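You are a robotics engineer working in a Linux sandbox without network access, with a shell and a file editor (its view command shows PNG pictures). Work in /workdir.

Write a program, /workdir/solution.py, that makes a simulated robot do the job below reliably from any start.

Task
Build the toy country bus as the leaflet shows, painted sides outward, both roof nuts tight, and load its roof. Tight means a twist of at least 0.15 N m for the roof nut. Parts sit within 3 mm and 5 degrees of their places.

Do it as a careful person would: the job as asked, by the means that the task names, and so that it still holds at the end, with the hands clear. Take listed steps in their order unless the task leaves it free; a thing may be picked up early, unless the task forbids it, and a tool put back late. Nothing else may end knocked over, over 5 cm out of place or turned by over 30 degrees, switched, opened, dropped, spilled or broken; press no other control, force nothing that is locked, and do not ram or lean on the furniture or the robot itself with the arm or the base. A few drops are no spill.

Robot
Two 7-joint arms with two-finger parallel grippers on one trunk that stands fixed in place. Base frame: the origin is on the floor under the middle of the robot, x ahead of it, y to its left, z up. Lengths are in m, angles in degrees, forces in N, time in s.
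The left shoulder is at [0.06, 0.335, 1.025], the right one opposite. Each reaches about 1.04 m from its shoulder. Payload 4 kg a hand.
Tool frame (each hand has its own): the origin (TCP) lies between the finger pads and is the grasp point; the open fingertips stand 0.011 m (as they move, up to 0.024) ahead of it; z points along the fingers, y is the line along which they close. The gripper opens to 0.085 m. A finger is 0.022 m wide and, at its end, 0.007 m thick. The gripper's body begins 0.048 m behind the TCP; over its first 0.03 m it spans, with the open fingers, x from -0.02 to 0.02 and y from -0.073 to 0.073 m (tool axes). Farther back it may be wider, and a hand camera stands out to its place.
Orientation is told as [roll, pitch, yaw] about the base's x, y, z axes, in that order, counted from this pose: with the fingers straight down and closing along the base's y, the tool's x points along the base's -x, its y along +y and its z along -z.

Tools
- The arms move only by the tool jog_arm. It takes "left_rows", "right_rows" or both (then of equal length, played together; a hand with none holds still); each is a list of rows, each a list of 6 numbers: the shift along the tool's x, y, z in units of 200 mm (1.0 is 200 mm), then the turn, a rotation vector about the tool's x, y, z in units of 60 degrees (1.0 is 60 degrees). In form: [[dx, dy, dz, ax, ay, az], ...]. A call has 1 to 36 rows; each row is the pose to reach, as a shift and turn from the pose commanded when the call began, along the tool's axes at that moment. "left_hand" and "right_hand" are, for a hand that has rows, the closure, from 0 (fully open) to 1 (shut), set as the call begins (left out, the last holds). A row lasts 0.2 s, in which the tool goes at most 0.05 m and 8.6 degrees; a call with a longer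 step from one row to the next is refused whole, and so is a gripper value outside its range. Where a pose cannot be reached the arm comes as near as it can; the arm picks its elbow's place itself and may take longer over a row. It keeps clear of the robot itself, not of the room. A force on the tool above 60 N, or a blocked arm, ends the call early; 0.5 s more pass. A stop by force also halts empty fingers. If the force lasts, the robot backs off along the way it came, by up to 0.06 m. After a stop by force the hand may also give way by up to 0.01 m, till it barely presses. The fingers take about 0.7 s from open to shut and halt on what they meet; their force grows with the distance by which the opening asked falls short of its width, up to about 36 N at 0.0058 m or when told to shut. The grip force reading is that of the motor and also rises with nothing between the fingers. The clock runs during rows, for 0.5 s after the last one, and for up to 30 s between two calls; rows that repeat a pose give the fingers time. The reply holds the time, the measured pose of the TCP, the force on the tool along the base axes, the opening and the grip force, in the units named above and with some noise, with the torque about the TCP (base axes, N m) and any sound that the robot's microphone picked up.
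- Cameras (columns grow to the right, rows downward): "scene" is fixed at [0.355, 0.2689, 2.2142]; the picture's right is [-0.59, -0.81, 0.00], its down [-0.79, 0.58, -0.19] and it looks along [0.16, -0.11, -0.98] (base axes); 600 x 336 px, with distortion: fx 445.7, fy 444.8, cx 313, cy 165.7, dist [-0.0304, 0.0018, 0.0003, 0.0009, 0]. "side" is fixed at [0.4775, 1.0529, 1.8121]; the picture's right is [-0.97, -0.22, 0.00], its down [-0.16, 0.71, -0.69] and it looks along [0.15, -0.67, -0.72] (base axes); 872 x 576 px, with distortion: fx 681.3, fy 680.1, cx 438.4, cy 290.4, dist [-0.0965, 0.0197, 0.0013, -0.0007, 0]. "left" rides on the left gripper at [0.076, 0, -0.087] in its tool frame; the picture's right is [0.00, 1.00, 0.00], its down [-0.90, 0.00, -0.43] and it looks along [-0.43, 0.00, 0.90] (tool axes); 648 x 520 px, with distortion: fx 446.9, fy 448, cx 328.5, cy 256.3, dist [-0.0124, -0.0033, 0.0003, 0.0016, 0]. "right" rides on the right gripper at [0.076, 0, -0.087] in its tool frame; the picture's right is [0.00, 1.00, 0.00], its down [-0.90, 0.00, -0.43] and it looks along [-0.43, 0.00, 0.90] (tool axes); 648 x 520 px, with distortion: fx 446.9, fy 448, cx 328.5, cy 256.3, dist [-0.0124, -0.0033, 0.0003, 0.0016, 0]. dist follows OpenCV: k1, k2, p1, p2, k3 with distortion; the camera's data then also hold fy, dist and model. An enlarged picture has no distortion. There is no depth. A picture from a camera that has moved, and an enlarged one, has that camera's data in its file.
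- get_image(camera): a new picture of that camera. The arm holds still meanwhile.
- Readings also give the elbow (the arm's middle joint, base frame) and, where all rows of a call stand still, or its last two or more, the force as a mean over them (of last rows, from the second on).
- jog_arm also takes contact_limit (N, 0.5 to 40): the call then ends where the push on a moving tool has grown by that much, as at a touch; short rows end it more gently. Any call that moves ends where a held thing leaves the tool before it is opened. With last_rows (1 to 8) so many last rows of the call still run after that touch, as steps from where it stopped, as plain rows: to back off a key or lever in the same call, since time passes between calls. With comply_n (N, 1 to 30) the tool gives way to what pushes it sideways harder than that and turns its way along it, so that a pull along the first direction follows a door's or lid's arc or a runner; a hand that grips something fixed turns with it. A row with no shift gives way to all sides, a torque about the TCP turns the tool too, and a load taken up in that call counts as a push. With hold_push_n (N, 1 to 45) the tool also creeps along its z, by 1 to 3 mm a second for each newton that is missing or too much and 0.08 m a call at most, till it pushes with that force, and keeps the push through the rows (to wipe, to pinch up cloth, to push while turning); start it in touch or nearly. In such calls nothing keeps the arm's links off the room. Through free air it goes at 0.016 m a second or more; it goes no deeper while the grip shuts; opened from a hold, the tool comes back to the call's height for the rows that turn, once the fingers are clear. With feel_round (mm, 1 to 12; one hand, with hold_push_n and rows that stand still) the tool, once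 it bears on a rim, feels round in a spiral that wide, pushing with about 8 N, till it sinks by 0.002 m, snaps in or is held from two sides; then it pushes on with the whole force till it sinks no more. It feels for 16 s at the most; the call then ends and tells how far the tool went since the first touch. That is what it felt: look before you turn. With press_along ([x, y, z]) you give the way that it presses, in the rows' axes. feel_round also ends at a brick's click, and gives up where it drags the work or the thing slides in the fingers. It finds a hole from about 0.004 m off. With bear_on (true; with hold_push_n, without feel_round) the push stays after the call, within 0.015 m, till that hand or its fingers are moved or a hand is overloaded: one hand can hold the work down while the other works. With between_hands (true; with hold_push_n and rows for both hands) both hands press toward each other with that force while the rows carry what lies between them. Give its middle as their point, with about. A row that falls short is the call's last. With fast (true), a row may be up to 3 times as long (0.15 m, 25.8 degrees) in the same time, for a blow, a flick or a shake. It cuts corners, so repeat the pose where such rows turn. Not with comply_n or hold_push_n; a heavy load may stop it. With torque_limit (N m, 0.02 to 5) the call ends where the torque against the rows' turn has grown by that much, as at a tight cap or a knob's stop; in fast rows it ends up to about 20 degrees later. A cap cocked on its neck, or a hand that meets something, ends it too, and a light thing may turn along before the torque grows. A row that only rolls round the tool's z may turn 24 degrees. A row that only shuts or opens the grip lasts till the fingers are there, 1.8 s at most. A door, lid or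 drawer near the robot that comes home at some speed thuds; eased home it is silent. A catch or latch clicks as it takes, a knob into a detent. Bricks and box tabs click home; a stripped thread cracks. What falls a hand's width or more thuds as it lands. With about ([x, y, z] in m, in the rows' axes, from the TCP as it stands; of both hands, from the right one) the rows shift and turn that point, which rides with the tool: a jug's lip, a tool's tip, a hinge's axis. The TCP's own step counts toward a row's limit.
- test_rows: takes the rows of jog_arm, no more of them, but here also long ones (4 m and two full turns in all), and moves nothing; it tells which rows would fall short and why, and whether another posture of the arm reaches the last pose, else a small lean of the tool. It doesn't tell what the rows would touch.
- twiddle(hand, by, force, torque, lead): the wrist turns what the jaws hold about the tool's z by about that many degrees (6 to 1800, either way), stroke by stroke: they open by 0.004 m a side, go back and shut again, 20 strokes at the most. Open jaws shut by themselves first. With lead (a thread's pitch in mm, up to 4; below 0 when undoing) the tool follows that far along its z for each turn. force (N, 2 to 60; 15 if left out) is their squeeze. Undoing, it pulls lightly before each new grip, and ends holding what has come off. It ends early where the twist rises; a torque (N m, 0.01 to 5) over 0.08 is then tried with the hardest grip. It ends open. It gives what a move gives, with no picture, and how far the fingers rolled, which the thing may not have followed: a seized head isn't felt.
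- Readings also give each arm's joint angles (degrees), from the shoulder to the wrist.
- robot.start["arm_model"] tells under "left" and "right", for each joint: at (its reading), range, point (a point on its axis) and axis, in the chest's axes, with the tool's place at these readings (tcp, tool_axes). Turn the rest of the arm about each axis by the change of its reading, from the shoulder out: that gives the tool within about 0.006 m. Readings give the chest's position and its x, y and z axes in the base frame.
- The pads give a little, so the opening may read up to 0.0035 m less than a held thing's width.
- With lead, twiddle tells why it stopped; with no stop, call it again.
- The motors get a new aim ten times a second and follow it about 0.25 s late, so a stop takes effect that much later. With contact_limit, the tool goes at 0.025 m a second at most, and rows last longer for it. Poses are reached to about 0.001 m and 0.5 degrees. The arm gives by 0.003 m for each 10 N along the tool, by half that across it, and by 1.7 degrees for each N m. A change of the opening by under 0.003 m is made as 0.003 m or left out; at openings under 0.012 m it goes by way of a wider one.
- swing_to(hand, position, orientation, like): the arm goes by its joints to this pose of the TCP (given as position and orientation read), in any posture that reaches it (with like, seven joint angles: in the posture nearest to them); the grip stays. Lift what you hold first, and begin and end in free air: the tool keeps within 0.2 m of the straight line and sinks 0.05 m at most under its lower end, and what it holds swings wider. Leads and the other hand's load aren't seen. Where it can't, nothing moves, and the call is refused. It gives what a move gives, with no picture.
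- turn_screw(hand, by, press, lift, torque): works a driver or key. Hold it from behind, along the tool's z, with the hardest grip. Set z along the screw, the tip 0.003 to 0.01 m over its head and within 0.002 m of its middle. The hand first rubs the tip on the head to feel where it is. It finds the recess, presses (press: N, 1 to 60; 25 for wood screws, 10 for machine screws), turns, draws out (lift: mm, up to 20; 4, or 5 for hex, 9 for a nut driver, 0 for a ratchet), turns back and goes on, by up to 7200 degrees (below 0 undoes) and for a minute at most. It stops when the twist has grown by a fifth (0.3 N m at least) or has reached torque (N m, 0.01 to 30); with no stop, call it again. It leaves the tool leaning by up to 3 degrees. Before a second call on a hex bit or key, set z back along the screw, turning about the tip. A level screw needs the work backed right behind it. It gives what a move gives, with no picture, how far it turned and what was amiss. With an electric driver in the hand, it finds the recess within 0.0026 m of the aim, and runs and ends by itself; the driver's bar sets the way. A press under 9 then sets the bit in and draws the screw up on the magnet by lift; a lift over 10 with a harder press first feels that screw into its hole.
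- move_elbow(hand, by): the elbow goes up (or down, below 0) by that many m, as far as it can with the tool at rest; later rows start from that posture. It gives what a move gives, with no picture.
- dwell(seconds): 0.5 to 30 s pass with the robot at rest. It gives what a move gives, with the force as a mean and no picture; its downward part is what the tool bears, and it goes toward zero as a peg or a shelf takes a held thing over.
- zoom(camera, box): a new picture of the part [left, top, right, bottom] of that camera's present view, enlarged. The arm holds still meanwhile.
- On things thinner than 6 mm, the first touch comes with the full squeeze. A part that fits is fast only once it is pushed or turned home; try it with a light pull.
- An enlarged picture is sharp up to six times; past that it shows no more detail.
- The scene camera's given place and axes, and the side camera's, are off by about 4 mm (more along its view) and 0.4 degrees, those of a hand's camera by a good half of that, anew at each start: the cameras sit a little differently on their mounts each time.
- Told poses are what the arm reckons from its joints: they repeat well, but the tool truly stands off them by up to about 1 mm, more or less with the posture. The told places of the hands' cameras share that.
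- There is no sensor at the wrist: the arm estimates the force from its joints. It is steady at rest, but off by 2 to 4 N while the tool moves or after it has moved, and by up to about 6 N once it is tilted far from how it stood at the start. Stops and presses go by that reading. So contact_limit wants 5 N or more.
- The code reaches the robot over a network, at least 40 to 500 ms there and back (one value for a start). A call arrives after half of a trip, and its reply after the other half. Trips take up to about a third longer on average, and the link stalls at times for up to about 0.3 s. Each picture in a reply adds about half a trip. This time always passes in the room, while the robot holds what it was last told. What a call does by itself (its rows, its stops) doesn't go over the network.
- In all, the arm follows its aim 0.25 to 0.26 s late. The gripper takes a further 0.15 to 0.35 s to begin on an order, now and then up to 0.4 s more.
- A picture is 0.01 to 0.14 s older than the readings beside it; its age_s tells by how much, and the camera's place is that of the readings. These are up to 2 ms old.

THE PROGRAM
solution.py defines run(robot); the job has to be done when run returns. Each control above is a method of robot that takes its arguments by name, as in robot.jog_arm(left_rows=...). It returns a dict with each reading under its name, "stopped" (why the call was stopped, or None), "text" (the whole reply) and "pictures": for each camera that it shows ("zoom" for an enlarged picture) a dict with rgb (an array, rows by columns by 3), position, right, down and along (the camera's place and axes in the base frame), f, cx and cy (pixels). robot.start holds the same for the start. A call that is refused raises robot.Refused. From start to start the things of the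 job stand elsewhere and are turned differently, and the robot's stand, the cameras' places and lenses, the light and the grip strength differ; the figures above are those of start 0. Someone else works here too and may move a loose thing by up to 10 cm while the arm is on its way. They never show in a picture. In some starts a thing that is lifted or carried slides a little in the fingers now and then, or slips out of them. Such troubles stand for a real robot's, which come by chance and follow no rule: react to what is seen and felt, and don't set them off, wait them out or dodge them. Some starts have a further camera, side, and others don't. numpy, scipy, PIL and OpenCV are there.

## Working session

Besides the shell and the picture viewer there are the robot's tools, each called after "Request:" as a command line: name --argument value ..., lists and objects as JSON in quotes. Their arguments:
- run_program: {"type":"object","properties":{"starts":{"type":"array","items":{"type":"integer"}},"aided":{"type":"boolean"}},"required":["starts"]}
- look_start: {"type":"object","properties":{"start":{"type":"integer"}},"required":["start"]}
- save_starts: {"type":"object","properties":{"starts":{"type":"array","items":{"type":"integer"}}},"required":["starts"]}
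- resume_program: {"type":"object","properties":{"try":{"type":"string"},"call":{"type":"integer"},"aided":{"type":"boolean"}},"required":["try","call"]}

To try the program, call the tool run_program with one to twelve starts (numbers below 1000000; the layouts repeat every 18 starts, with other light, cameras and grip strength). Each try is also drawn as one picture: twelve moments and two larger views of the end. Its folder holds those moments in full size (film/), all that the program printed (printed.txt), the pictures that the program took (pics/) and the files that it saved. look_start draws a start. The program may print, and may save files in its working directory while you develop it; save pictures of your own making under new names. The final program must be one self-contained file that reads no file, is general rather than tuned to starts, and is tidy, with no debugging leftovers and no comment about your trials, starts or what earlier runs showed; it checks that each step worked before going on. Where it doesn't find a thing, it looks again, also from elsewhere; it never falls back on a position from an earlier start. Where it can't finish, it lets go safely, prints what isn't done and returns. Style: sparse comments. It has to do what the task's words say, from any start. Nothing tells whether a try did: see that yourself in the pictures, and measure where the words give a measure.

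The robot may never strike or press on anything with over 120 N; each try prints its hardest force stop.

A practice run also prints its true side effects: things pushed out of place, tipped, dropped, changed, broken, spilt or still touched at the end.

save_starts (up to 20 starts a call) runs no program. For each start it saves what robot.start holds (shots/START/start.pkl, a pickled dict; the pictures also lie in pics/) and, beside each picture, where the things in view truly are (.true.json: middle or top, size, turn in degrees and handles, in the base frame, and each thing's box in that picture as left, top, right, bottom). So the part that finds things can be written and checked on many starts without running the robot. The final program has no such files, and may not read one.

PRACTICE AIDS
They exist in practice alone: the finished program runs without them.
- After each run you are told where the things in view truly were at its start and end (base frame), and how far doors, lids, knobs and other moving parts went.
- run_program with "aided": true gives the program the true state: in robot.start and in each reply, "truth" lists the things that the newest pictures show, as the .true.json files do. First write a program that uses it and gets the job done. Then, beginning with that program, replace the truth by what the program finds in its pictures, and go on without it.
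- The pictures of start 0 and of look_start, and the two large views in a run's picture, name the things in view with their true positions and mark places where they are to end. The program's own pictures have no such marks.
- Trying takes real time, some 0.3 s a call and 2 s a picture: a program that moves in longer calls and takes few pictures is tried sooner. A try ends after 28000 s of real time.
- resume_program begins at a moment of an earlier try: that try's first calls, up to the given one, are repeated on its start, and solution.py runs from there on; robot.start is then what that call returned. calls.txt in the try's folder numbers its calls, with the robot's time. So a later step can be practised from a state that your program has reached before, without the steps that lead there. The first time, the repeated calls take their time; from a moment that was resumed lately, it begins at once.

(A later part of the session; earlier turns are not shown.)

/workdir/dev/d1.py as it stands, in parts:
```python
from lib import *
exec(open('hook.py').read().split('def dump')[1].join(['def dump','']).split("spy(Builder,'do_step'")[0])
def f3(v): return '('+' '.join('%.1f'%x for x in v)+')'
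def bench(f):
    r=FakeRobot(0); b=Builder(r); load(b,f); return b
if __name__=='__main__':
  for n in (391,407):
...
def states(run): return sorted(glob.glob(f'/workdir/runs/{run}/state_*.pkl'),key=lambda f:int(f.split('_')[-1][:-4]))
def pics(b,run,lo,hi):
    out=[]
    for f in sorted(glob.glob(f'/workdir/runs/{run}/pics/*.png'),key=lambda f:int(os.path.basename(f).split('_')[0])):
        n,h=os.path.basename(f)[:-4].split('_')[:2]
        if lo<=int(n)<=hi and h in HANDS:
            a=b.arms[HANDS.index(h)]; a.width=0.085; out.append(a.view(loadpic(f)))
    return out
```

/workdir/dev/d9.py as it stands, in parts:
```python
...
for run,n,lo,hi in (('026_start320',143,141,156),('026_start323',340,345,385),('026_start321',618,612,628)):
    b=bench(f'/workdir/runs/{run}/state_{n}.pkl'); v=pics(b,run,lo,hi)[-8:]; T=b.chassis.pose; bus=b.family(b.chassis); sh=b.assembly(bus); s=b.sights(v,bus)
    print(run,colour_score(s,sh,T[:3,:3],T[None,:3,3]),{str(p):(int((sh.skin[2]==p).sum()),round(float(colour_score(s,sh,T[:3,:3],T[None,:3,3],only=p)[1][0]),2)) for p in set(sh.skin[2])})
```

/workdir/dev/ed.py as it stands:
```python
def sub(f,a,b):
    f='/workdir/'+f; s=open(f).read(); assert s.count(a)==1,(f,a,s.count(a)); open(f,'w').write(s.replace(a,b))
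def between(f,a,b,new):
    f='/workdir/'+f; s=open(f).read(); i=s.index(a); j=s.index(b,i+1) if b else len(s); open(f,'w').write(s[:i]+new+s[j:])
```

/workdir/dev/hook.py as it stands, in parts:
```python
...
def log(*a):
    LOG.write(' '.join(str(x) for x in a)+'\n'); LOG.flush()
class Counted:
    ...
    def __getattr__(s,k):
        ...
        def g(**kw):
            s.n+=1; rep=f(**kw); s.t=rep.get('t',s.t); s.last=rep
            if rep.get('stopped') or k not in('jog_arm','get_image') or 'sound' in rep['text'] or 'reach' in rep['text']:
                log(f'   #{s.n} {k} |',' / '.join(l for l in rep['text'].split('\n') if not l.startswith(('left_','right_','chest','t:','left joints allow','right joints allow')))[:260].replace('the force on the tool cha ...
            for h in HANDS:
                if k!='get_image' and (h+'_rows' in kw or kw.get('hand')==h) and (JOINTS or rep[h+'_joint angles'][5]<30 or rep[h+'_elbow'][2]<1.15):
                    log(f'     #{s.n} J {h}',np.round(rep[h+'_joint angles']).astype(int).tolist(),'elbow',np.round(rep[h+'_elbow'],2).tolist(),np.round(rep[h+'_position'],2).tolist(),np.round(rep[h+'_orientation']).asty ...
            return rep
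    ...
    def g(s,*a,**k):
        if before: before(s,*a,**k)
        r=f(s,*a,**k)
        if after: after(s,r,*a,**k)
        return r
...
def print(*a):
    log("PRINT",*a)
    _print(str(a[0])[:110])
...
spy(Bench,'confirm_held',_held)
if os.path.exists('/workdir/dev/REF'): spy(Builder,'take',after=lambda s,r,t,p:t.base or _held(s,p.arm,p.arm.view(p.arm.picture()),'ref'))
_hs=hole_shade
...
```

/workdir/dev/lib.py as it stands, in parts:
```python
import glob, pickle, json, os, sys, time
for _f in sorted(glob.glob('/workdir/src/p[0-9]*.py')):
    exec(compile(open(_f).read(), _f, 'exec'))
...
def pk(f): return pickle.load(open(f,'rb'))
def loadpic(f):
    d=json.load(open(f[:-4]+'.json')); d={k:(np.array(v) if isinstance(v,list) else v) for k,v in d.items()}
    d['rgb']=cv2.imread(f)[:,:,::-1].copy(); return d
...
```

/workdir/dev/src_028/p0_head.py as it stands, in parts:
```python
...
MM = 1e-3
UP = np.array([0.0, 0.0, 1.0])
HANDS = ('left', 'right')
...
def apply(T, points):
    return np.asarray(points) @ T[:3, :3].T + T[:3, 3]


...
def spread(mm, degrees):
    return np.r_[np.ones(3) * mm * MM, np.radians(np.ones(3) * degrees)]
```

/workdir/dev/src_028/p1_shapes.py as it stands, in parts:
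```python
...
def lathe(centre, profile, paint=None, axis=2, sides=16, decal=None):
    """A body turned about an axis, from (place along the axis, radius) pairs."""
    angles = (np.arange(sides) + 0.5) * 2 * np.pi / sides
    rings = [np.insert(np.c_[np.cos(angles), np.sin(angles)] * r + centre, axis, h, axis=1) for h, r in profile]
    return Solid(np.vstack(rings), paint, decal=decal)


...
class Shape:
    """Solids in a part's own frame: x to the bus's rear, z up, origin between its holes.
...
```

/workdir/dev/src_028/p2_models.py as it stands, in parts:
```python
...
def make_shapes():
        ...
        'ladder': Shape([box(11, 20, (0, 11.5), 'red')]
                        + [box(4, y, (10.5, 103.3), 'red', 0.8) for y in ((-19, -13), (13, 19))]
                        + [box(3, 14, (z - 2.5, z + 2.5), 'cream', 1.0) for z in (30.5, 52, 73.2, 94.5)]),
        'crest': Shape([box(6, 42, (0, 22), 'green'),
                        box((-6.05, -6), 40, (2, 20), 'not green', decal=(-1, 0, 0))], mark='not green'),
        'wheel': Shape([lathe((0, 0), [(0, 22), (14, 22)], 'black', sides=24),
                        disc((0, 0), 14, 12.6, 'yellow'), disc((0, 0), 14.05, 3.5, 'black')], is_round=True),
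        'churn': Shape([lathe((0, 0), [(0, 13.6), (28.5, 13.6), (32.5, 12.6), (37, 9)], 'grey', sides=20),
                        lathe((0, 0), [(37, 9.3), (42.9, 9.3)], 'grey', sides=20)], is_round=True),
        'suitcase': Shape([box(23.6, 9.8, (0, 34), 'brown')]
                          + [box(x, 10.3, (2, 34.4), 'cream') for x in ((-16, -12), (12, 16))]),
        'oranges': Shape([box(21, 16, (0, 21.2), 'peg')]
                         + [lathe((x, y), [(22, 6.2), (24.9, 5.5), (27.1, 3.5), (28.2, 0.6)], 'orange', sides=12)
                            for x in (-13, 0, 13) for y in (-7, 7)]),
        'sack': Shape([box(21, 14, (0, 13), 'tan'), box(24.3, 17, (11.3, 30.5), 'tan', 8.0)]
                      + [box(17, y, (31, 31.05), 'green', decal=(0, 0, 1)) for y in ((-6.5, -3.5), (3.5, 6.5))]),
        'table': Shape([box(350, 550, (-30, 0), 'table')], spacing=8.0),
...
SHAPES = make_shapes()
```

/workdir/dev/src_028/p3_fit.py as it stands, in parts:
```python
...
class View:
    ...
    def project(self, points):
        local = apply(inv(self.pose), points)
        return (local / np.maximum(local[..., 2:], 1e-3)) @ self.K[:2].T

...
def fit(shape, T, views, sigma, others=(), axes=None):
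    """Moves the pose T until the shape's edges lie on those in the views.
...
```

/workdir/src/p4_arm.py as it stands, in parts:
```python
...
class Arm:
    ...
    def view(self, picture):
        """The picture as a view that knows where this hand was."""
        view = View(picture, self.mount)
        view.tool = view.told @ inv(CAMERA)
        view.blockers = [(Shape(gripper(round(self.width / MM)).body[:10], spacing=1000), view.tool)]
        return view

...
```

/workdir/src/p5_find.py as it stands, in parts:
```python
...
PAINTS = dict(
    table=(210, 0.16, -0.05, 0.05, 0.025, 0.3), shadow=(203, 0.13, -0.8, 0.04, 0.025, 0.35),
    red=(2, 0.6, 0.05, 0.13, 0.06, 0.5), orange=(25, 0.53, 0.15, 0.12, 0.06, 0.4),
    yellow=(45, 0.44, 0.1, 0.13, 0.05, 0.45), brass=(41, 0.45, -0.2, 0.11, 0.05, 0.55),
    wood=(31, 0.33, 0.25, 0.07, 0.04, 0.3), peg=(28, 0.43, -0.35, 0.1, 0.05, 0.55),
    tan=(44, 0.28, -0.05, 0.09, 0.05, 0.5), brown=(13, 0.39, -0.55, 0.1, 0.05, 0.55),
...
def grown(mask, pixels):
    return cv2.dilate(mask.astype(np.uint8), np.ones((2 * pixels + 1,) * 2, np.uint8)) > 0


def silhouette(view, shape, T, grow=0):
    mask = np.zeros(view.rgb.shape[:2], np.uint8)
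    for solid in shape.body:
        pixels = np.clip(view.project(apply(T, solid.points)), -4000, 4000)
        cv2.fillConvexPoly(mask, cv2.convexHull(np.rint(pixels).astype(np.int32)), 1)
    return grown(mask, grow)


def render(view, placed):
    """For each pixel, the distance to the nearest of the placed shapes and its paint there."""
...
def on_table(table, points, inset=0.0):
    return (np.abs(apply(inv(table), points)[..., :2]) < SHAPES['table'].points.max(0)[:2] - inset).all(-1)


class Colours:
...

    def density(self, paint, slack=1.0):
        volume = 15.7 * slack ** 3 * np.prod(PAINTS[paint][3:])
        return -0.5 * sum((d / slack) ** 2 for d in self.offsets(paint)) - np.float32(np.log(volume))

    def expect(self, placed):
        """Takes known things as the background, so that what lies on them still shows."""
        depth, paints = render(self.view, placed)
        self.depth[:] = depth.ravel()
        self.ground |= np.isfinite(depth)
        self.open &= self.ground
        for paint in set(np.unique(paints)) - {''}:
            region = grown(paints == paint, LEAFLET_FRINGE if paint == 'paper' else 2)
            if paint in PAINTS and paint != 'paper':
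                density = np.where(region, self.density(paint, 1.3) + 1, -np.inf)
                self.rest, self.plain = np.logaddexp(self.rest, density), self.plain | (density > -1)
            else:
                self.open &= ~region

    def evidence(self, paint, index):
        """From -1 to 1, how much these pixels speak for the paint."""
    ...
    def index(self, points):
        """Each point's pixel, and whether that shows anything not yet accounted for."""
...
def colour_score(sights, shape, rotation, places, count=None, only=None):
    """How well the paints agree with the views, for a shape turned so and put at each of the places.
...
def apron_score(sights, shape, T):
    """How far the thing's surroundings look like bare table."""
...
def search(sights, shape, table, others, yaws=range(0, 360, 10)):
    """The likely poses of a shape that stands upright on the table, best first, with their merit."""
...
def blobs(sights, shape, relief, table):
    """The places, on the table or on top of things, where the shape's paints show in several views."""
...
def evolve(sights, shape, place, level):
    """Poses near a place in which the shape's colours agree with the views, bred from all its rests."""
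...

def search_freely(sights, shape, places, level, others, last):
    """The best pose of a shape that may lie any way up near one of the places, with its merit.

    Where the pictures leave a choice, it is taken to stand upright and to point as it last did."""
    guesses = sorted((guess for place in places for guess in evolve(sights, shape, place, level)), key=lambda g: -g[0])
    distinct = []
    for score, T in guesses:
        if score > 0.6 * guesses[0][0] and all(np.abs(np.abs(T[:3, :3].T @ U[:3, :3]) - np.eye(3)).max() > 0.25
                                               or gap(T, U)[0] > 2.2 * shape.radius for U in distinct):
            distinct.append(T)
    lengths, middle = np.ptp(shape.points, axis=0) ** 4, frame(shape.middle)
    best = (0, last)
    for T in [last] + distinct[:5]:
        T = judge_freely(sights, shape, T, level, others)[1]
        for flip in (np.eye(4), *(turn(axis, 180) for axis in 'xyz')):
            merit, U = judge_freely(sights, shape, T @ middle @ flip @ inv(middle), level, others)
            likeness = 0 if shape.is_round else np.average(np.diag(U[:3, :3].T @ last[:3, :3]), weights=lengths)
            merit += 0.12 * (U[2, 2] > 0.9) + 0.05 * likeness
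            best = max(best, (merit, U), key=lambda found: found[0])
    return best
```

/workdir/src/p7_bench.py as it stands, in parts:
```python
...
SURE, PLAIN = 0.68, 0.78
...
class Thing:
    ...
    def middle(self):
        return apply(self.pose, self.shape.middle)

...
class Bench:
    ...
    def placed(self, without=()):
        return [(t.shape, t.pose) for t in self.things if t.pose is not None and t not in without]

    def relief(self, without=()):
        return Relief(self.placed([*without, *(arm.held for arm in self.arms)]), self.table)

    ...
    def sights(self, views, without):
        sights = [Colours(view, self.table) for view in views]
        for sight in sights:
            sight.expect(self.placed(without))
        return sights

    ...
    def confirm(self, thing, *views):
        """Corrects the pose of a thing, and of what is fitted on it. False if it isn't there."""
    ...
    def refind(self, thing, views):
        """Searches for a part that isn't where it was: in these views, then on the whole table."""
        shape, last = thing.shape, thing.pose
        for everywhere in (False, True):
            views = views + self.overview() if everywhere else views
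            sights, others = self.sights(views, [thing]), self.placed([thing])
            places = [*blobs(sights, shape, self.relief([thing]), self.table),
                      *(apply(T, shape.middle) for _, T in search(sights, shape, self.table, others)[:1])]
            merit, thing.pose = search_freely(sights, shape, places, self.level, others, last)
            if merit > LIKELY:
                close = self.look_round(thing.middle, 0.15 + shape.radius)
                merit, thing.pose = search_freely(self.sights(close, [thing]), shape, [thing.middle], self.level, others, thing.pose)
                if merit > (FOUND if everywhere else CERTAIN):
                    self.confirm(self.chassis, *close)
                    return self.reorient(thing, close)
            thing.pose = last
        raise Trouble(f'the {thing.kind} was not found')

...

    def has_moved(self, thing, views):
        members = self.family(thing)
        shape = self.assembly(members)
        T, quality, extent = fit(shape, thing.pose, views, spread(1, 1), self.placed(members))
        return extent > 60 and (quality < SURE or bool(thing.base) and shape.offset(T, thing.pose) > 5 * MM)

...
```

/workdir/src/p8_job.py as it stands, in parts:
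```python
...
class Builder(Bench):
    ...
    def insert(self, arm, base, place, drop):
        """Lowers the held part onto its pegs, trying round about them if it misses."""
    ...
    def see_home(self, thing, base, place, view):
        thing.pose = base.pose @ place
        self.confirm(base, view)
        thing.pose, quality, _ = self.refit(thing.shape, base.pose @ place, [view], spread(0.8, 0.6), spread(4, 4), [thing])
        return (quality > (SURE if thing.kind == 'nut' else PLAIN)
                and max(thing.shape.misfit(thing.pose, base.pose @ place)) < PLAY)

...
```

```bash
cd /workdir/runs; for r in 020_start119 026_start320 028_start325; do echo $r; grep -B12 -A8 "does not sit" $r/log.txt | cut -c1-160; done; python3 -c "
import cv2,numpy as np
ims=[cv2.imread('037_start421/fits/'+f) for f in ['0854_churn.jpg','0851_churn.jpg','0837_churn.jpg','0874_free.jpg'] ]
import glob
ims[3]=cv2.imread(sorted(glob.glob('037_start421/fits/087*_free.jpg'))[0])
cv2.imwrite('/tmp/a.png',np.vstack([np.hstack(ims[:2]),np.hstack(ims[2:])]))
" 2>/dev/null
```

```text
020_start119
   #264 fit teal seat held q0.87 (-0.0 -0.0 -0.1)(-0.0 0.0 0.0)
   #264 fit chassis q0.92 (-0.1 -0.1 0.1)(-0.0 0.0 -0.0)
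     misfit lower_home (8.7 0.5)
   #266 fit teal seat held q0.94 (-0.0 0.3 -11.0)(-1.2 -0.2 -0.0)
   #266 fit chassis q0.92 (0.1 -0.2 -0.1)(-0.0 0.0 0.0)
     misfit line_up (2.0 1.1)
   #269 fit teal seat held q0.93 (0.0 0.0 -0.2)(-0.0 -0.0 -0.0)
   #269 fit chassis q0.92 (-0.1 0.2 0.1)(-0.0 0.0 -0.0)
     misfit lower_home (1.4 0.2)
   #272 fit chassis q0.73 (-0.3 -0.1 0.0)(-0.0 0.0 0.1)
   #272 fit teal seat q0.77 (-4.0 -3.5 -7.3)(-2.0 0.4 0.0)
     misfit check (-6.5 6.1)
PRINT Trouble: the teal seat does not sit in its place.
== #272 t407 cpu97 review teal seat
   #283 fit chassis q0.86 (-0.5 0.5 0.6)(0.1 0.0 -0.0)
 #283 REFIND teal seat
  search teal seat 1.38(725.6 -10.4)-68 0.58(741.0 -31.1)121 0.57(736.7 -29.8)112
  free m2.24 (730.0 -22.8 819.8) (-0.45 -0.01 0.89) -80
  free m2.28 (730.1 -22.4 819.7) (-0.43 -0.01 0.90) -80
   #295 fit chassis q0.79 (0.1 0.5 0.1)(0.0 -0.0 0.0)
  refound (730.1 -22.4 819.7) (-0.43 -0.01 0.90) -80
026_start320
   #134 fit windscreen held q0.88 (-0.1 -0.0 0.4)(-0.1 -0.0 0.1) e122
   #134 fit chassis q0.86 (0.3 0.4 0.2)(0.0 -0.0 0.0) e580
     misfit line_up (42.6 1.2)
   #137 fit windscreen held q0.86 (-0.0 -0.0 0.5)(-0.1 -0.1 0.1) e123
   #137 fit chassis q0.86 (0.2 -0.1 -0.1)(-0.0 -0.0 0.1) e497
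     misfit line_up (11.7 1.1)
   #140 fit windscreen held q0.87 (-0.0 -0.1 0.5)(-0.1 0.0 0.1) e122
   #140 fit chassis q0.86 (0.0 -0.0 0.2)(-0.0 -0.0 0.0) e460
     misfit lower_home (0.8 0.7)
   #143 fit chassis q0.85 (0.0 0.2 0.2)(0.0 -0.0 -0.1) e571
   #143 fit windscreen q0.95 (1.4 0.4 2.8)(0.6 -0.3 -0.2) e198
     misfit see_home (3.2 2.0)
PRINT Trouble: the windscreen does not sit in its place.
== #143 t268 cpu101 review windscreen
   #153 fit chassis q0.88 (0.3 0.1 -0.4)(-0.0 -0.0 -0.1) e3644
 #153 REFIND windscreen
  search windscreen 1.27(729.9 173.8)-83 1.25(728.1 183.6)93 1.25(728.0 183.6)93
  free m1.97 (727.4 177.0 842.3) (-0.00 0.00 1.00) -82
  free m2.08 (726.9 176.8 841.9) (0.00 0.00 1.00) -83
   #162 fit chassis q0.87 (-0.4 -0.2 -0.1)(-0.0 -0.0 0.0) e2438
  mark black 0.39
028_start325
   #373 fit chassis q0.89 (0.3 0.2 0.2)(-0.0 -0.0 -0.0) e403
     misfit line_up (9.3 4.3)
   #376 fit board held q0.87 (-0.2 -0.1 0.7)(-0.1 -0.0 -0.1) e109
   #376 fit chassis q0.92 (-0.0 0.1 0.1)(-0.0 -0.0 0.0) e350
     misfit line_up (9.5 1.5)
   #378 jog_arm | stopped in row 3 (left hand): TOUCH [[-0.3, -0.7, -0.8]]
   #386 fit chassis q0.89 (-1.2 -0.0 -0.4)(-0.0 -0.0 -0.3) e400
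   #386 fit board q0.90 (-2.1 0.1 0.2)(-0.1 -0.1 -0.1) e99
     misfit see_home (0.3 2.3)
   #389 fit chassis q0.90 (0.4 -0.2 0.7)(-0.0 -0.0 -0.1) e689
   #389 fit board q1.00 (2.0 -0.3 4.2)(-0.3 -0.9 -0.2) e119
     misfit see_home (4.6 2.4)
PRINT Trouble: the board does not sit in its place.
== #389 t655 cpu138 review board
   #401 fit chassis q0.87 (0.1 0.3 0.1)(0.0 -0.0 0.1) e5611
 #401 REFIND board
  search board 
  free m2.03 (662.2 -42.5 809.1) (-0.00 -0.00 1.00) 90
  free m2.11 (661.9 -42.2 809.4) (0.00 -0.01 1.00) 90
   #410 fit chassis q0.86 (-0.2 0.5 -0.5)(-0.0 -0.0 -0.0) e4086
  mark not cream 0.45
```

View /tmp/a.png

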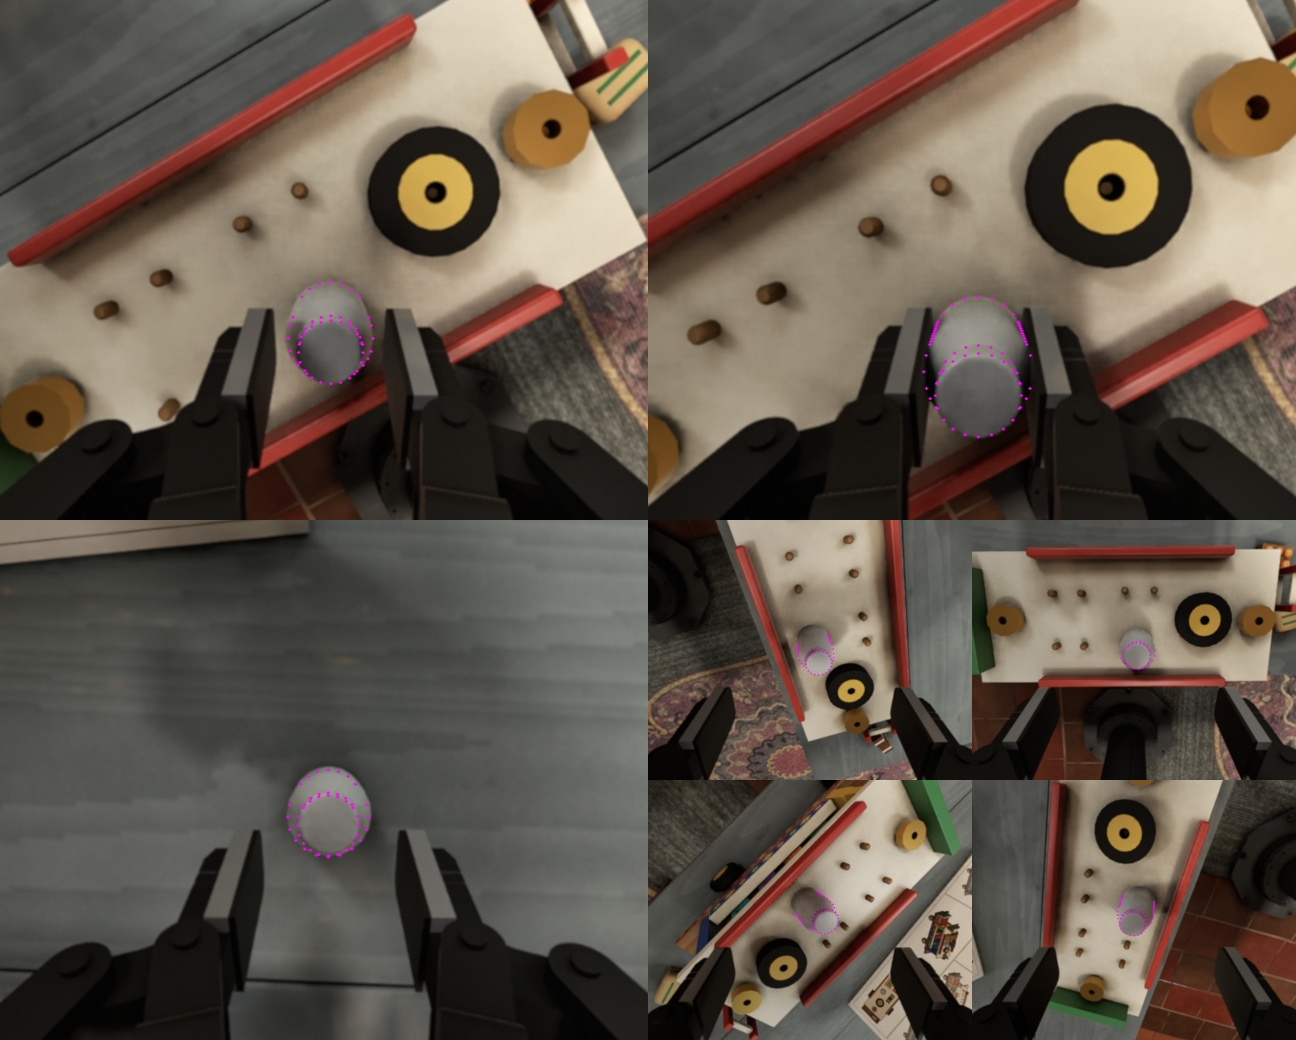

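```bash
cd /workdir/dev; export OMP_NUM_THREADS=1 OPENBLAS_NUM_THREADS=1; cat > /tmp/c1.py <<'E'
import sys; sys.path.insert(0,'/workdir/dev')
from d1 import *
import re
M={'old':SHAPES['churn'],
 'new':Shape([lathe((0, 0), [(0, 13.6), (28.5, 13.6), (32.5, 12.6), (37, 9)], 'grey', sides=20),lathe((0, 0), [(32, 9.3), (42.9, 9.3)], 'grey', sides=20)], is_round=True),
 'sph':Shape([lathe((0, 0), [(0, 13.6), (28, 13.6), (31.5, 13.1), (34.8, 11.8), (37.6, 9)], 'grey', sides=20),lathe((0, 0), [(32, 9.3), (42.9, 9.3)], 'grey', sides=20)], is_round=True),
 'sph2':Shape([lathe((0, 0), [(0, 13.6), (26, 13.6), (30, 13.0), (33.4, 11.4), (36.2, 9)], 'grey', sides=20),lathe((0, 0), [(32, 9.3), (42.9, 9.3)], 'grey', sides=20)], is_round=True),
 'n9':Shape([lathe((0, 0), [(0, 13.6), (28.5, 13.6), (32.5, 12.6), (37, 8.7)], 'grey', sides=20),lathe((0, 0), [(32, 9.0), (42.9, 9.0)], 'grey', sides=20)], is_round=True)}
R={k:[] for k in M}
for run in ['037_start421','037_start416','034_start330','034_start331','034_start332','034_start333','034_start334','034_start335','028_start324','028_start325','028_start326']:
    st=states(run); log=open(f'/workdir/runs/{run}/log.txt').read()
    m=re.findall(r'== #(\d+) t\d+ cpu\d+ (?:suitcase|review churn)',log)
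    if not m: continue
    b=bench(f'/workdir/runs/{run}/state_{m[0]}.pkl'); t=b.things[-1]
    fs=sorted(glob.glob(f'/workdir/runs/{run}/pics/*.png'),key=lambda f:int(os.path.basename(f).split('_')[0]))
    ng=sum('get_image' in l for l in open(f'/workdir/runs/{run}/calls.txt').read().split('\n')[:int(m[0])])
    fs=[f for f in fs if not os.path.basename(f).startswith('000')]
    for f in fs[ng-(1 if '421' in run else 2):ng+(8 if '421' in run else 0)]+([] if '421' in run or '416' in run else fs[-4:]):
        h=os.path.basename(f)[:-4].split('_')[1]; a=b.arms[HANDS.index(h)]; a.width=0.085; v=a.view(loadpic(f))
        for k,s in M.items():
            T,q,e=fit(s,t.pose,[v],spread(0.8,0.6),b.placed([t])); R[k].append((q,e))
for k,r in R.items():
    r=np.array(r); r=r[r[:,1]>10]; print(k,len(r),np.percentile(r[:,0],(0,5,25,50,75)).round(2),r[:,1].mean().round())
print(np.round(R['old'][:9],2).T,np.round(R['new'][:9],2).T)
E
python3 /tmp/c1.py
```

```text
old 65 [0.75 0.81 0.9  0.92 0.95] 59.0
new 65 [0.78 0.83 0.9  0.92 0.94] 54.0
sph 65 [0.78 0.83 0.9  0.92 0.94] 55.0
sph2 65 [0.77 0.8  0.9  0.93 0.94] 53.0
n9 65 [0.79 0.81 0.89 0.92 0.93] 55.0
[[ 0.75  0.85  0.91  0.93  0.81  0.82  0.81  0.9   0.83]
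 [45.28 56.88 38.94 64.2  64.48 63.42 37.94 64.26 63.36]] [[ 0.78  0.82  0.91  0.92  0.8   0.81  0.84  0.91  0.85]
 [42.19 51.   34.56 57.92 58.58 57.86 34.3  58.33 57.84]]
```

```bash
cd /workdir/dev; export OMP_NUM_THREADS=1 OPENBLAS_NUM_THREADS=1; cat > /tmp/c2.py <<'E'
import sys; sys.path.insert(0,'/workdir/dev')
from d1 import *
import re
tiles=[]
for run in ['037_start421','034_start330','034_start331','034_start332','034_start333','034_start334','034_start335','028_start324','028_start325','028_start326','026_start318','026_start319']:
    st=states(run); log=open(f'/workdir/runs/{run}/log.txt').read()
    m=re.findall(r'== #(\d+) t\d+ cpu\d+ (?:review churn)',log) if '421' in run else []
    b=bench(f'/workdir/runs/{run}/state_{m[0]}.pkl' if m else st[-1]); t=b.things[-1]
    fs=sorted(glob.glob(f'/workdir/runs/{run}/pics/*.png'),key=lambda f:int(os.path.basename(f).split('_')[0]))
    ng=sum('get_image' in l for l in open(f'/workdir/runs/{run}/calls.txt').read().split('\n')[:int(m[0])]) if m else 0
    fs=[f for f in fs if not os.path.basename(f).startswith('000')]
    views=[]
    for f in (fs[ng:ng+4] if m else fs[-4:]):
        h=os.path.basename(f)[:-4].split('_')[1]; a=b.arms[HANDS.index(h)]; a.width=0.085; views.append(a.view(loadpic(f)))
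    b.confirm(b.chassis,*views)
    S=b.sights(views,[t]); T,q,e=fit(t.shape,t.pose,views,spread(1,1),b.placed([t]))
    out=[]
    for s in S:
        dep,pa=render(s.view,b.placed()); ch=silhouette(s.view,t.shape,T)&(pa=='grey'); ch=~grown(~ch,2); cr=~grown(pa!='cream',2)&s.open
        if ch.sum()>20: out.append([np.median(x) for x in (s.chroma[ch].real,s.chroma[ch].imag,s.value[ch],s.chroma[cr].real,s.chroma[cr].imag,s.value[cr])])
    print(run,'q',round(q,2),'col',colour_score(S,t.shape,T[:3,:3],T[None,:3,3])[1].round(2),'apr',round(apron_score(S,t.shape,T),2),np.mean(out,0).round(3))
    s=S[0]; u,w=s.view.project(t.middle[None])[0].astype(int); ev=s.evidence('grey',np.arange(s.open.size)).reshape(s.open.shape)
    tiles.append(np.vstack([s.view.rgb[w-80:w+80,u-100:u+100,::-1],np.repeat(((ev[w-80:w+80,u-100:u+100]+1)*127*s.open[w-80:w+80,u-100:u+100]).astype(np.uint8)[...,None],3,2)]))
cv2.imwrite('/tmp/a.png',np.vstack([np.hstack(tiles[i:i+6]) for i in (0,6)]))
for p in('grey','cream','table'): h,s=PAINTS[p][:2]; print(p,np.round(s*np.exp(1j*np.radians(h)),3),PAINTS[p][2:])
E
python3 /tmp/c2.py
```

```text
037_start421 q 0.82 col [-0.15] apr 0.93 [-0.041 -0.032  0.241 -0.029 -0.002  0.525]
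034_start330 q 0.88 col [-0.23] apr 0.72 [-0.039 -0.027  0.001 -0.003  0.02   0.26 ]
034_start331 q 0.95 col [-0.23] apr 0.68 [-0.026 -0.022  0.024  0.018  0.028  0.285]
034_start332 q 0.93 col [-0.26] apr 0.67 [-0.033 -0.025 -0.04   0.012  0.027  0.243]
034_start333 q 0.94 col [-0.25] apr 0.68 [-0.03  -0.024  0.012  0.021  0.033  0.321]
034_start334 q 0.92 col [-0.27] apr 0.69 [-0.027 -0.022 -0.036  0.022  0.033  0.267]
034_start335 q 0.91 col [-0.27] apr 0.66 [-0.032 -0.025  0.001  0.02   0.032  0.298]
028_start324 q 0.93 col [-0.25] apr 0.67 [-0.034 -0.027 -0.012  0.017  0.028  0.293]
028_start325 q 0.91 col [-0.19] apr 0.73 [-0.044 -0.031  0.033 -0.004  0.016  0.311]
028_start326 q 0.89 col [-0.27] apr 0.73 [-0.022 -0.012  0.011  0.022  0.037  0.272]
026_start318 q 0.92 col [-0.27] apr 0.7 [-0.018 -0.014  0.008  0.034  0.042  0.322]
026_start319 q 0.9 col [-0.26] apr 0.69 [-0.024 -0.014 -0.007  0.022  0.037  0.292]
grey (-0.052-0.03j) (0.35, 0.045, 0.025, 0.3)
cream (-0.034-0.006j) (0.45, 0.05, 0.03, 0.3)
table (-0.139-0.08j) (-0.05, 0.05, 0.025, 0.3)
```

View /tmp/a.png

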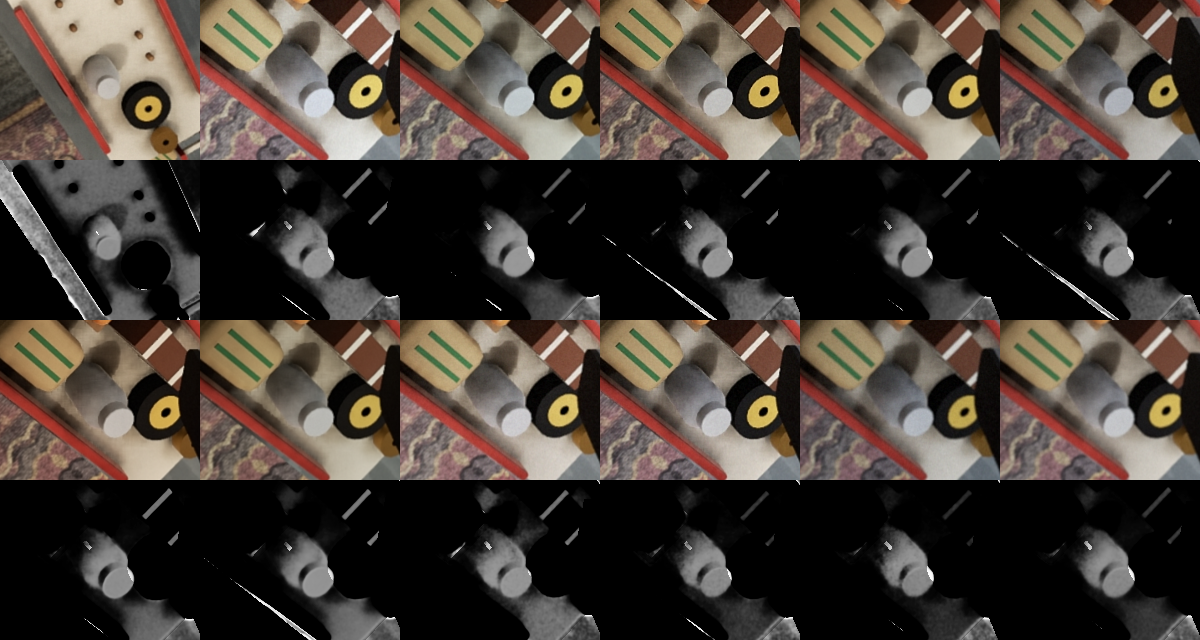

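```bash
cd /workdir/dev; ls -t | head -40; nproc; grep -c REFIND ../runs/0[23]*/log.txt | grep -v ":0" | tr '\n' ' '; awk '/== #725/{f=1} f' ../runs/037_start418/log.txt | cut -c1-230 | head -40
```

```text
e16.py
e15.py
hook.py
src_028
d10.py
e14.py
d9.py
d8.py
d7.py
d6.py
d5.py
d4.py
st.py
d3.py
d1.py
d2.py
dry.py
m4.py
e13.py
e12.py
near.py
m3.py
h7.py
m1.py
m2.py
h6.py
h5.py
h1.py
h4.py
h3.py
h2.py
t10.py
top.py
e11.py
t12.py
dry2.py
t5.py
e8.py
t11.py
t9.py
2
../runs/020_start104/log.txt:2 ../runs/020_start113/log.txt:5 ../runs/020_start119/log.txt:2 ../runs/020_start120/log.txt:1 ../runs/020_start124/log.txt:1 ../runs/021_start126/log.txt:1 ../runs/021_start127/log.txt:1 ../runs/021_start139/log.txt:3 ../runs/022_start3/log.txt:2 ../runs/022_start6/log.txt:5 ../runs/023_start136/log.txt:2 ../runs/024_start200/log.txt:1 ../runs/024_start201/log.txt:3 ../runs/024_start206/log.txt:3 ../runs/024_start213/log.txt:1 ../runs/024_start215/log.txt:8 ../runs/026_start320/log.txt:1 ../runs/026_start322/log.txt:2 ../runs/026_start323/log.txt:2 ../runs/028_start324/log.txt:2 ../runs/028_start325/log.txt:2 ../runs/028_start326/log.txt:2 ../runs/028_start327/log.txt:2 ../runs/028_start328/log.txt:8 ../runs/028_start329/log.txt:4 ../runs/033_start328/log.txt:2 ../runs/034_start333/log.txt:1 ../runs/035_start402/log.txt:13 ../runs/035_start405/log.txt:11 ../runs/035_start408/log.txt:1 ../runs/035_start411/log.txt:10 ../runs/036_start402/log.txt:2 ../runs/037_start414/log.txt:5 ../runs/037_start416/log.txt:20 ../runs/037_start418/log.txt:5 ../runs/037_start421/log.txt:10 == #725 t1733 cpu374 review ladder
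PRINT Trouble: the left arm refused: row 10 steps farther than a row can; nothing moved.
== #726 t1733 cpu374 review ladder
PRINT Trouble: the left arm refused: row 10 steps farther than a row can; nothing moved.
== #727 t1733 cpu374 review ladder
PRINT Trouble: the left arm refused: row 10 steps farther than a row can; nothing moved.
== #728 t1733 cpu374 review ladder
PRINT Trouble: the left arm refused: row 10 steps farther than a row can; nothing moved.
== #729 t1733 cpu374 review ladder
PRINT Trouble: the left arm refused: row 10 steps farther than a row can; nothing moved.
== #730 t1733 cpu374 review ladder
PRINT Trouble: the left arm refused: row 10 steps farther than a row can; nothing moved.
== #731 t1733 cpu374 review ladder
PRINT Trouble: the left arm refused: row 10 steps farther than a row can; nothing moved.
== #732 t1733 cpu375 review ladder
PRINT Trouble: the left arm refused: row 10 steps farther than a row can; nothing moved.
== #733 t1733 cpu375 review ladder
PRINT Trouble: the left arm refused: row 10 steps farther than a row can; nothing moved.
PRINT Not done. Still to be fitted: ladder, crest, wheel, churn, suitcase, oranges, sack.
```

```bash
cd /workdir/dev; export OMP_NUM_THREADS=1 OPENBLAS_NUM_THREADS=1; mkdir -p src_037 && cp ../src/*.py src_037/; cat > rp.py <<'E'
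# replays recorded re-searches offline:  rp.py part parts  (SRC env picks the source)
import sys,os,re,glob
if os.environ.get('SRC'):
    s=open('lib.py').read().replace('/workdir/src/',os.environ['SRC']+'/'); exec(s)
    exec(open('d1.py').read().replace('from lib import *','').replace("__name__=='__main__'","False"))
else:
    from d1 import *
def cases():
    for f in sorted(glob.glob('/workdir/runs/02[4-8]*/log.txt')+glob.glob('/workdir/runs/03[457]*/log.txt')):
        run=f.split('/')[-2]; seen=set()
        for sec in open(f).read().split('\n== ')[1:]:
            m=re.match(r'#(\d+) t\d+ cpu\d+ review (.*)',sec); r=re.search(r'#(\d+) REFIND (.*)',sec)
            if not(m and r) or r.group(2)!=m.group(2): continue
            first=sec[r.start():].split('has_moved')[0]; fr=re.findall(r'free m(\S+) \((.*?)\) \((.*?)\)',first); rf=re.search(r'refound \((.*?)\) \((.*?)\)',first)
            key=(m.group(2),tuple(np.round(np.array(fr[0][1].split(),float)/30)))
            if key in seen or (not rf and m.group(2) in seen): continue
            seen|={key,m.group(2)}
            yield run,int(m.group(1)),int(r.group(1)),fr,rf and rf.groups()
def views_of(b,run,call,count):
    ng=sum('get_image' in l for l in open(f'/workdir/runs/{run}/calls.txt').read().split('\n')[:call])
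    fs=[f for f in sorted(glob.glob(f'/workdir/runs/{run}/pics/*.png'),key=lambda f:int(os.path.basename(f).split('_')[0])) if not os.path.basename(f).startswith('000')]
    out=[]
    for f in fs[ng-4:ng-4+count]:
        a=b.arms[HANDS.index(os.path.basename(f)[:-4].split('_')[1])]; a.width=0.085; out.append(a.view(loadpic(f)))
    return out
if __name__=='__main__':
  for k,(run,n,call,fr,rf) in enumerate(cases()):
    if k%int(sys.argv[2])!=int(sys.argv[1]) or (len(sys.argv)>3 and not re.search(sys.argv[3],f'{run}_{n}')): continue
    b=bench(f'/workdir/runs/{run}/state_{n}.pkl'); t=b.focus
    if 'steps' not in pk(f'/workdir/runs/{run}/state_{n}.pkl'): continue
    for a in b.arms:
        if a.held: a.held=None
    V=views_of(b,run,call,8); b.confirm(b.chassis,*V[:4]); shape=t.shape; lv=b.table if 'table' in search_freely.__code__.co_varnames[:6] else b.level
    S,others=b.sights(V[:4],[t]),b.placed([t])
    places=[*blobs(S,shape,b.relief([t]),b.table),*(apply(T,shape.middle) for _,T in search(S,shape,b.table,others)[:1])]
    m1,t.pose=search_freely(S,shape,places,lv,others,t.pose); p1=t.middle
    m2=0
    if float(fr[0][0])>1: m2,t.pose=search_freely(b.sights(V[4:],[t]),shape,[t.middle],lv,others,t.pose)
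    ref=np.array(rf[0].split(),float)*MM if rf else np.zeros(3); up=np.array(rf[1].split(),float) if rf else UP
    print(f'{run} {n} {t.kind:11s} log {[x[0] for x in fr]} now {m1:.2f} {m2:.2f} off {np.linalg.norm(p1-ref)/MM:.0f} {np.linalg.norm(t.middle-ref)/MM:.0f} up {up@t.pose[2,:3]:.2f} at {f3(t.middle/MM)} q {fit(shape,t.pose,V[4:],spread(.5,.5),others).quality:.2f}',flush=True)
E
python3 - <<'E'
from ed import *
sub('src/p2_models.py',"lathe((0, 0), [(37, 9.3), (42.9, 9.3)]","lathe((0, 0), [(32, 9.3), (42.9, 9.3)]")
sub('src/p8_job.py',"(SURE if thing.kind == 'nut' else PLAIN)","(SURE if thing.shape.is_round else PLAIN)")
between('src/p5_find.py',"    def density(self","    def expect(",'''    def density(self, paint, slack=1.0, region=None):
        """How likely each pixel is for a paint. In a region known to have it, the paint is taken as it shows there."""
        offsets = np.array(self.offsets(paint)) / slack
        if region is not None:
            alike = np.exp(-0.5 * (offsets[:, region] ** 2).sum(0))
            offsets -= (offsets[:, region] @ alike / (alike + 0.05).sum())[:, None, None]
        return -0.5 * (offsets ** 2).sum(0) - np.float32(np.log(15.7 * slack ** 3 * np.prod(PAINTS[paint][3:])))

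''')
sub('src/p5_find.py',"self.density(paint, 1.3) + 1","self.density(paint, 1.3, paints == paint) + 1")
sub('src/p5_find.py',"def search_freely(sights, shape, places, level, others, last):","def search_freely(sights, shape, places, table, others, last):")
sub('src/p5_find.py','''    guesses = sorted((guess for place in places for guess in evolve(sights, shape, place, level)), key=lambda g: -g[0])
    distinct = []
''','''    level, distinct = table[2, 3], []
    guesses = sorted(((score, T) for place in places for score, T in evolve(sights, shape, place, level)
                      if on_table(table, apply(T, shape.middle), 5 * MM)), key=lambda g: -g[0])
''')
sub('src/p7_bench.py',"places, self.level, others, last)","places, self.table, others, last)")
sub('src/p7_bench.py',"[thing.middle], self.level, others, thing.pose)","[thing.middle], self.table, others, thing.pose)")
E
(SRC=/workdir/dev/src_037 python3 rp.py 0 1 > /tmp/rp_old.txt 2>&1 &) ; python3 rp.py 0 1 > /tmp/rp_new.txt 2>&1; cat /tmp/rp_new.txt
```

```text
Still running in the background as job /tmp/bash_jobs.1000/2b2904a0d6b0 (pid 18674).
```

```bash
cat /tmp/rp_new.txt | cut -c1-170; echo; cat /tmp/rp_old.txt | cut -c1-170 | wc -l
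```

```text
024_start201 119 windscreen  log ['2.37', '2.32'] now 2.37 2.32 off 1 0 up 1.00 at (599.3 531.5 749.9) q 0.96
024_start201 486 nut         log ['2.44', '2.49'] now 2.43 2.49 off 1 0 up 1.00 at (828.0 -391.0 745.9) q 0.96
024_start206 202 orange seat log ['2.35', '2.40'] now 2.35 2.40 off 1 0 up 1.00 at (659.4 -212.7 764.7) q 0.93
024_start206 391 roof        log ['2.37', '2.49'] now 2.37 2.49 off 1 0 up 1.00 at (814.2 411.5 751.3) q 0.91
024_start213 230 purple seat log ['2.37', '2.44'] now 2.37 2.44 off 1 0 up 1.00 at (598.8 -233.0 764.7) q 0.79
024_start215 247 teal seat   log ['0.29', '0.25'] now 0.32 0.00 off 1171 1171 up 0.91 at (693.4 -70.9 941.6) q 0.27
026_start320 143 windscreen  log ['1.97', '2.08'] now 1.93 2.02 off 1 0 up 1.00 at (726.9 176.8 841.9) q 0.93
026_start322 33 bonnet      log ['2.44', '2.05'] now 2.44 2.05 off 0 0 up 1.00 at (600.3 247.7 760.2) q 0.91
026_start322 179 board       log ['2.54', '2.58'] now 2.54 2.58 off 0 0 up 1.00 at (607.2 140.8 750.9) q 0.96
026_start323 340 board       log ['1.96', '1.81', '1.89', '1.74'] now 1.99 1.85 off 2 1 up 1.00 at (575.4 -46.8 799.3) q 0.95
028_start324 95 tailboard   log ['2.34', '2.28'] now 2.34 2.28 off 1 0 up 1.00 at (610.4 387.0 791.9) q 0.83
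028_start324 258 purple seat log ['2.55', '2.55'] now 2.55 2.55 off 0 0 up 1.00 at (588.4 -216.9 764.7) q 0.90
028_start325 389 board       log ['2.03', '2.11'] now 2.05 2.13 off 1 0 up 1.00 at (661.9 -42.2 809.4) q 0.96
028_start325 543 nut         log ['2.42', '2.48'] now 2.42 2.48 off 0 0 up 1.00 at (766.5 -262.3 745.9) q 0.96
028_start326 438 nut         log ['1.91', '1.86', '1.95', '1.92'] now 1.91 1.86 off 1 1 up 1.00 at (589.2 -368.1 782.0) q 0.87
028_start327 258 teal seat   log ['2.48', '2.54'] now 2.48 2.54 off 1 0 up 1.00 at (604.8 -233.8 748.5) q 0.95
028_start327 322 teal seat   log ['2.50', '2.49'] now 2.49 2.49 off 0 0 up 1.00 at (645.2 -176.7 764.8) q 0.89
028_start328 334 board       log ['2.52', '2.39'] now 2.52 2.39 off 1 0 up 1.00 at (630.5 413.8 746.0) q 0.98
028_start328 405 board       log ['2.31', '2.35'] now 2.31 2.35 off 0 0 up 1.00 at (615.2 442.0 746.0) q 0.97
028_start329 113 windscreen  log ['2.33', '2.21'] now 2.33 2.21 off 0 0 up 1.00 at (636.3 506.5 750.0) q 0.92
028_start329 426 roof        log ['2.53', '2.52'] now 2.53 2.52 off 1 0 up 1.00 at (747.5 434.7 751.3) q 0.95
028_start329 541 nut         log ['2.45', '2.50'] now 2.45 2.50 off 1 0 up 1.00 at (841.0 -354.5 746.0) q 0.95
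034_start333 573 suitcase    log ['2.47', '2.49'] now 2.47 2.49 off 0 0 up 1.00 at (671.3 -407.3 757.1) q 0.97
035_start402 70 grille      log ['1.76', '1.72', '1.33', '1.69'] now 1.76 1.72 off 1 0 up 1.00 at (661.2 374.5 760.9) q 0.93
035_start402 136 grille      log ['1.86', '2.00'] now 1.86 2.01 off 1 0 up 1.00 at (685.6 415.0 772.1) q 0.96
035_start402 172 windscreen  log ['2.25', '2.20'] now 2.25 2.20 off 1 0 up 1.00 at (567.7 567.3 749.9) q 0.90
035_start402 288 tailboard   log ['2.31', '2.36'] now 2.31 2.36 off 1 0 up 1.00 at (620.0 337.1 759.6) q 0.91
035_start405 209 orange seat log ['2.38', '2.34'] now 2.38 2.34 off 0 0 up 1.00 at (632.1 -148.4 752.9) q 0.92
035_start405 330 teal seat   log ['2.47', '2.43'] now 2.47 2.43 off 0 0 up 1.00 at (647.4 -364.7 752.9) q 0.93
035_start405 453 board       log ['1.54', '1.45', '1.56', '1.47'] now 1.17 0.30 off 104 102 up 1.00 at (740.0 599.8 748.5) q 0.72
035_start405 617 roof        log ['2.55', '2.52'] now 2.55 2.52 off 0 0 up 1.00 at (746.1 402.5 751.2) q 0.94
035_start405 673 nut         log ['1.86', '2.25'] now 1.86 2.25 off 1 0 up 1.00 at (858.8 -118.8 745.9) q 0.81
035_start405 811 ladder      log ['2.39', '2.45'] now 2.39 2.45 off 0 0 up 1.00 at (600.4 -404.2 791.6) q 0.92
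035_start405 929 suitcase    log ['1.99', '2.06'] now 1.98 2.04 off 2 0 up 1.00 at (646.6 -138.6 905.6) q 0.93
035_start405 1001 oranges     log ['2.01', '1.78', '1.92', '1.86'] now 2.01 1.78 off 7 6 up -0.94 at (743.1 217.5 759.6) q 0.53
035_start405 1073 oranges     log ['2.39', '2.44'] now 2.39 2.44 off 0 0 up 1.00 at (674.1 259.6 760.9) q 0.92
035_start408 91 tailboard   log ['1.10'] now 1.10 1.19 off 1555 1530 up 0.95 at (1190.2 523.8 806.4) q 0.76
035_start411 45 bonnet      log ['2.45', '2.49'] now 2.45 2.49 off 1 0 up 1.00 at (564.5 232.8 760.2) q 0.86
035_start411 75 bonnet      log ['2.45', '2.58'] now 2.45 2.58 off 2 0 up 1.00 at (597.0 233.4 760.2) q 0.95
035_start411 158 tailboard   log ['0.61', '1.70', '1.74'] now 0.73 0.00 off 5 5 up -1.00 at (631.0 429.9 755.2) q 0.70
035_start411 219 tailboard   log ['2.14', '2.34'] now 2.14 2.34 off 2 0 up 1.00 at (644.7 351.8 760.6) q 0.94
037_start414 33 bonnet      log ['2.37', '2.46'] now 2.37 2.46 off 1 0 up 1.00 at (635.5 197.2 760.2) q 0.93
037_start414 177 board       log ['2.53', '2.60'] now 2.53 2.60 off 0 0 up 1.00 at (612.5 71.9 751.0) q 0.96
037_start414 236 green seat  log ['2.39', '2.48'] now 2.39 2.48 off 1 0 up 1.00 at (593.9 82.4 748.5) q 0.92
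037_start414 379 sack        log ['2.28', '2.25'] now 2.28 2.25 off 1 0 up 1.00 at (594.6 -268.0 755.2) q 0.94
037_start414 519 nut         log ['2.44', '2.48'] now 2.44 2.48 off 0 0 up 1.00 at (805.6 -376.3 746.0) q 0.95
037_start416 100 tailboard   log ['2.38', '2.44'] now 2.38 2.44 off 0 0 up 1.00 at (656.2 346.4 792.0) q 0.95
037_start416 196 board       log ['2.28', '2.21'] now 2.28 2.21 off 0 0 up 1.00 at (650.7 62.6 751.0) q 0.97
037_start416 375 board       log ['2.13', '2.27'] now 2.13 2.27 off 1 0 up -1.00 at (544.5 374.2 751.0) q 0.96
037_start416 519 roof        log ['2.56', '2.55'] now 2.56 2.55 off 0 0 up 1.00 at (773.9 424.3 751.3) q 0.97
037_start416 603 nut         log ['1.85', '2.17'] now 1.85 2.17 off 1 0 up 1.00 at (880.5 -298.9 746.0) q 0.70
037_start416 729 wheel       log ['2.07', '2.12'] now 2.07 2.12 off 1 0 up 1.00 at (673.3 -148.6 894.7) q 0.87
037_start416 829 oranges     log ['2.34', '2.33'] now 2.33 2.32 off 1 0 up 1.00 at (673.5 -100.5 915.7) q 0.90
037_start416 911 oranges     log ['2.48', '2.56'] now 2.48 2.56 off 1 0 up 1.00 at (687.0 -353.7 754.1) q 0.89

55
```

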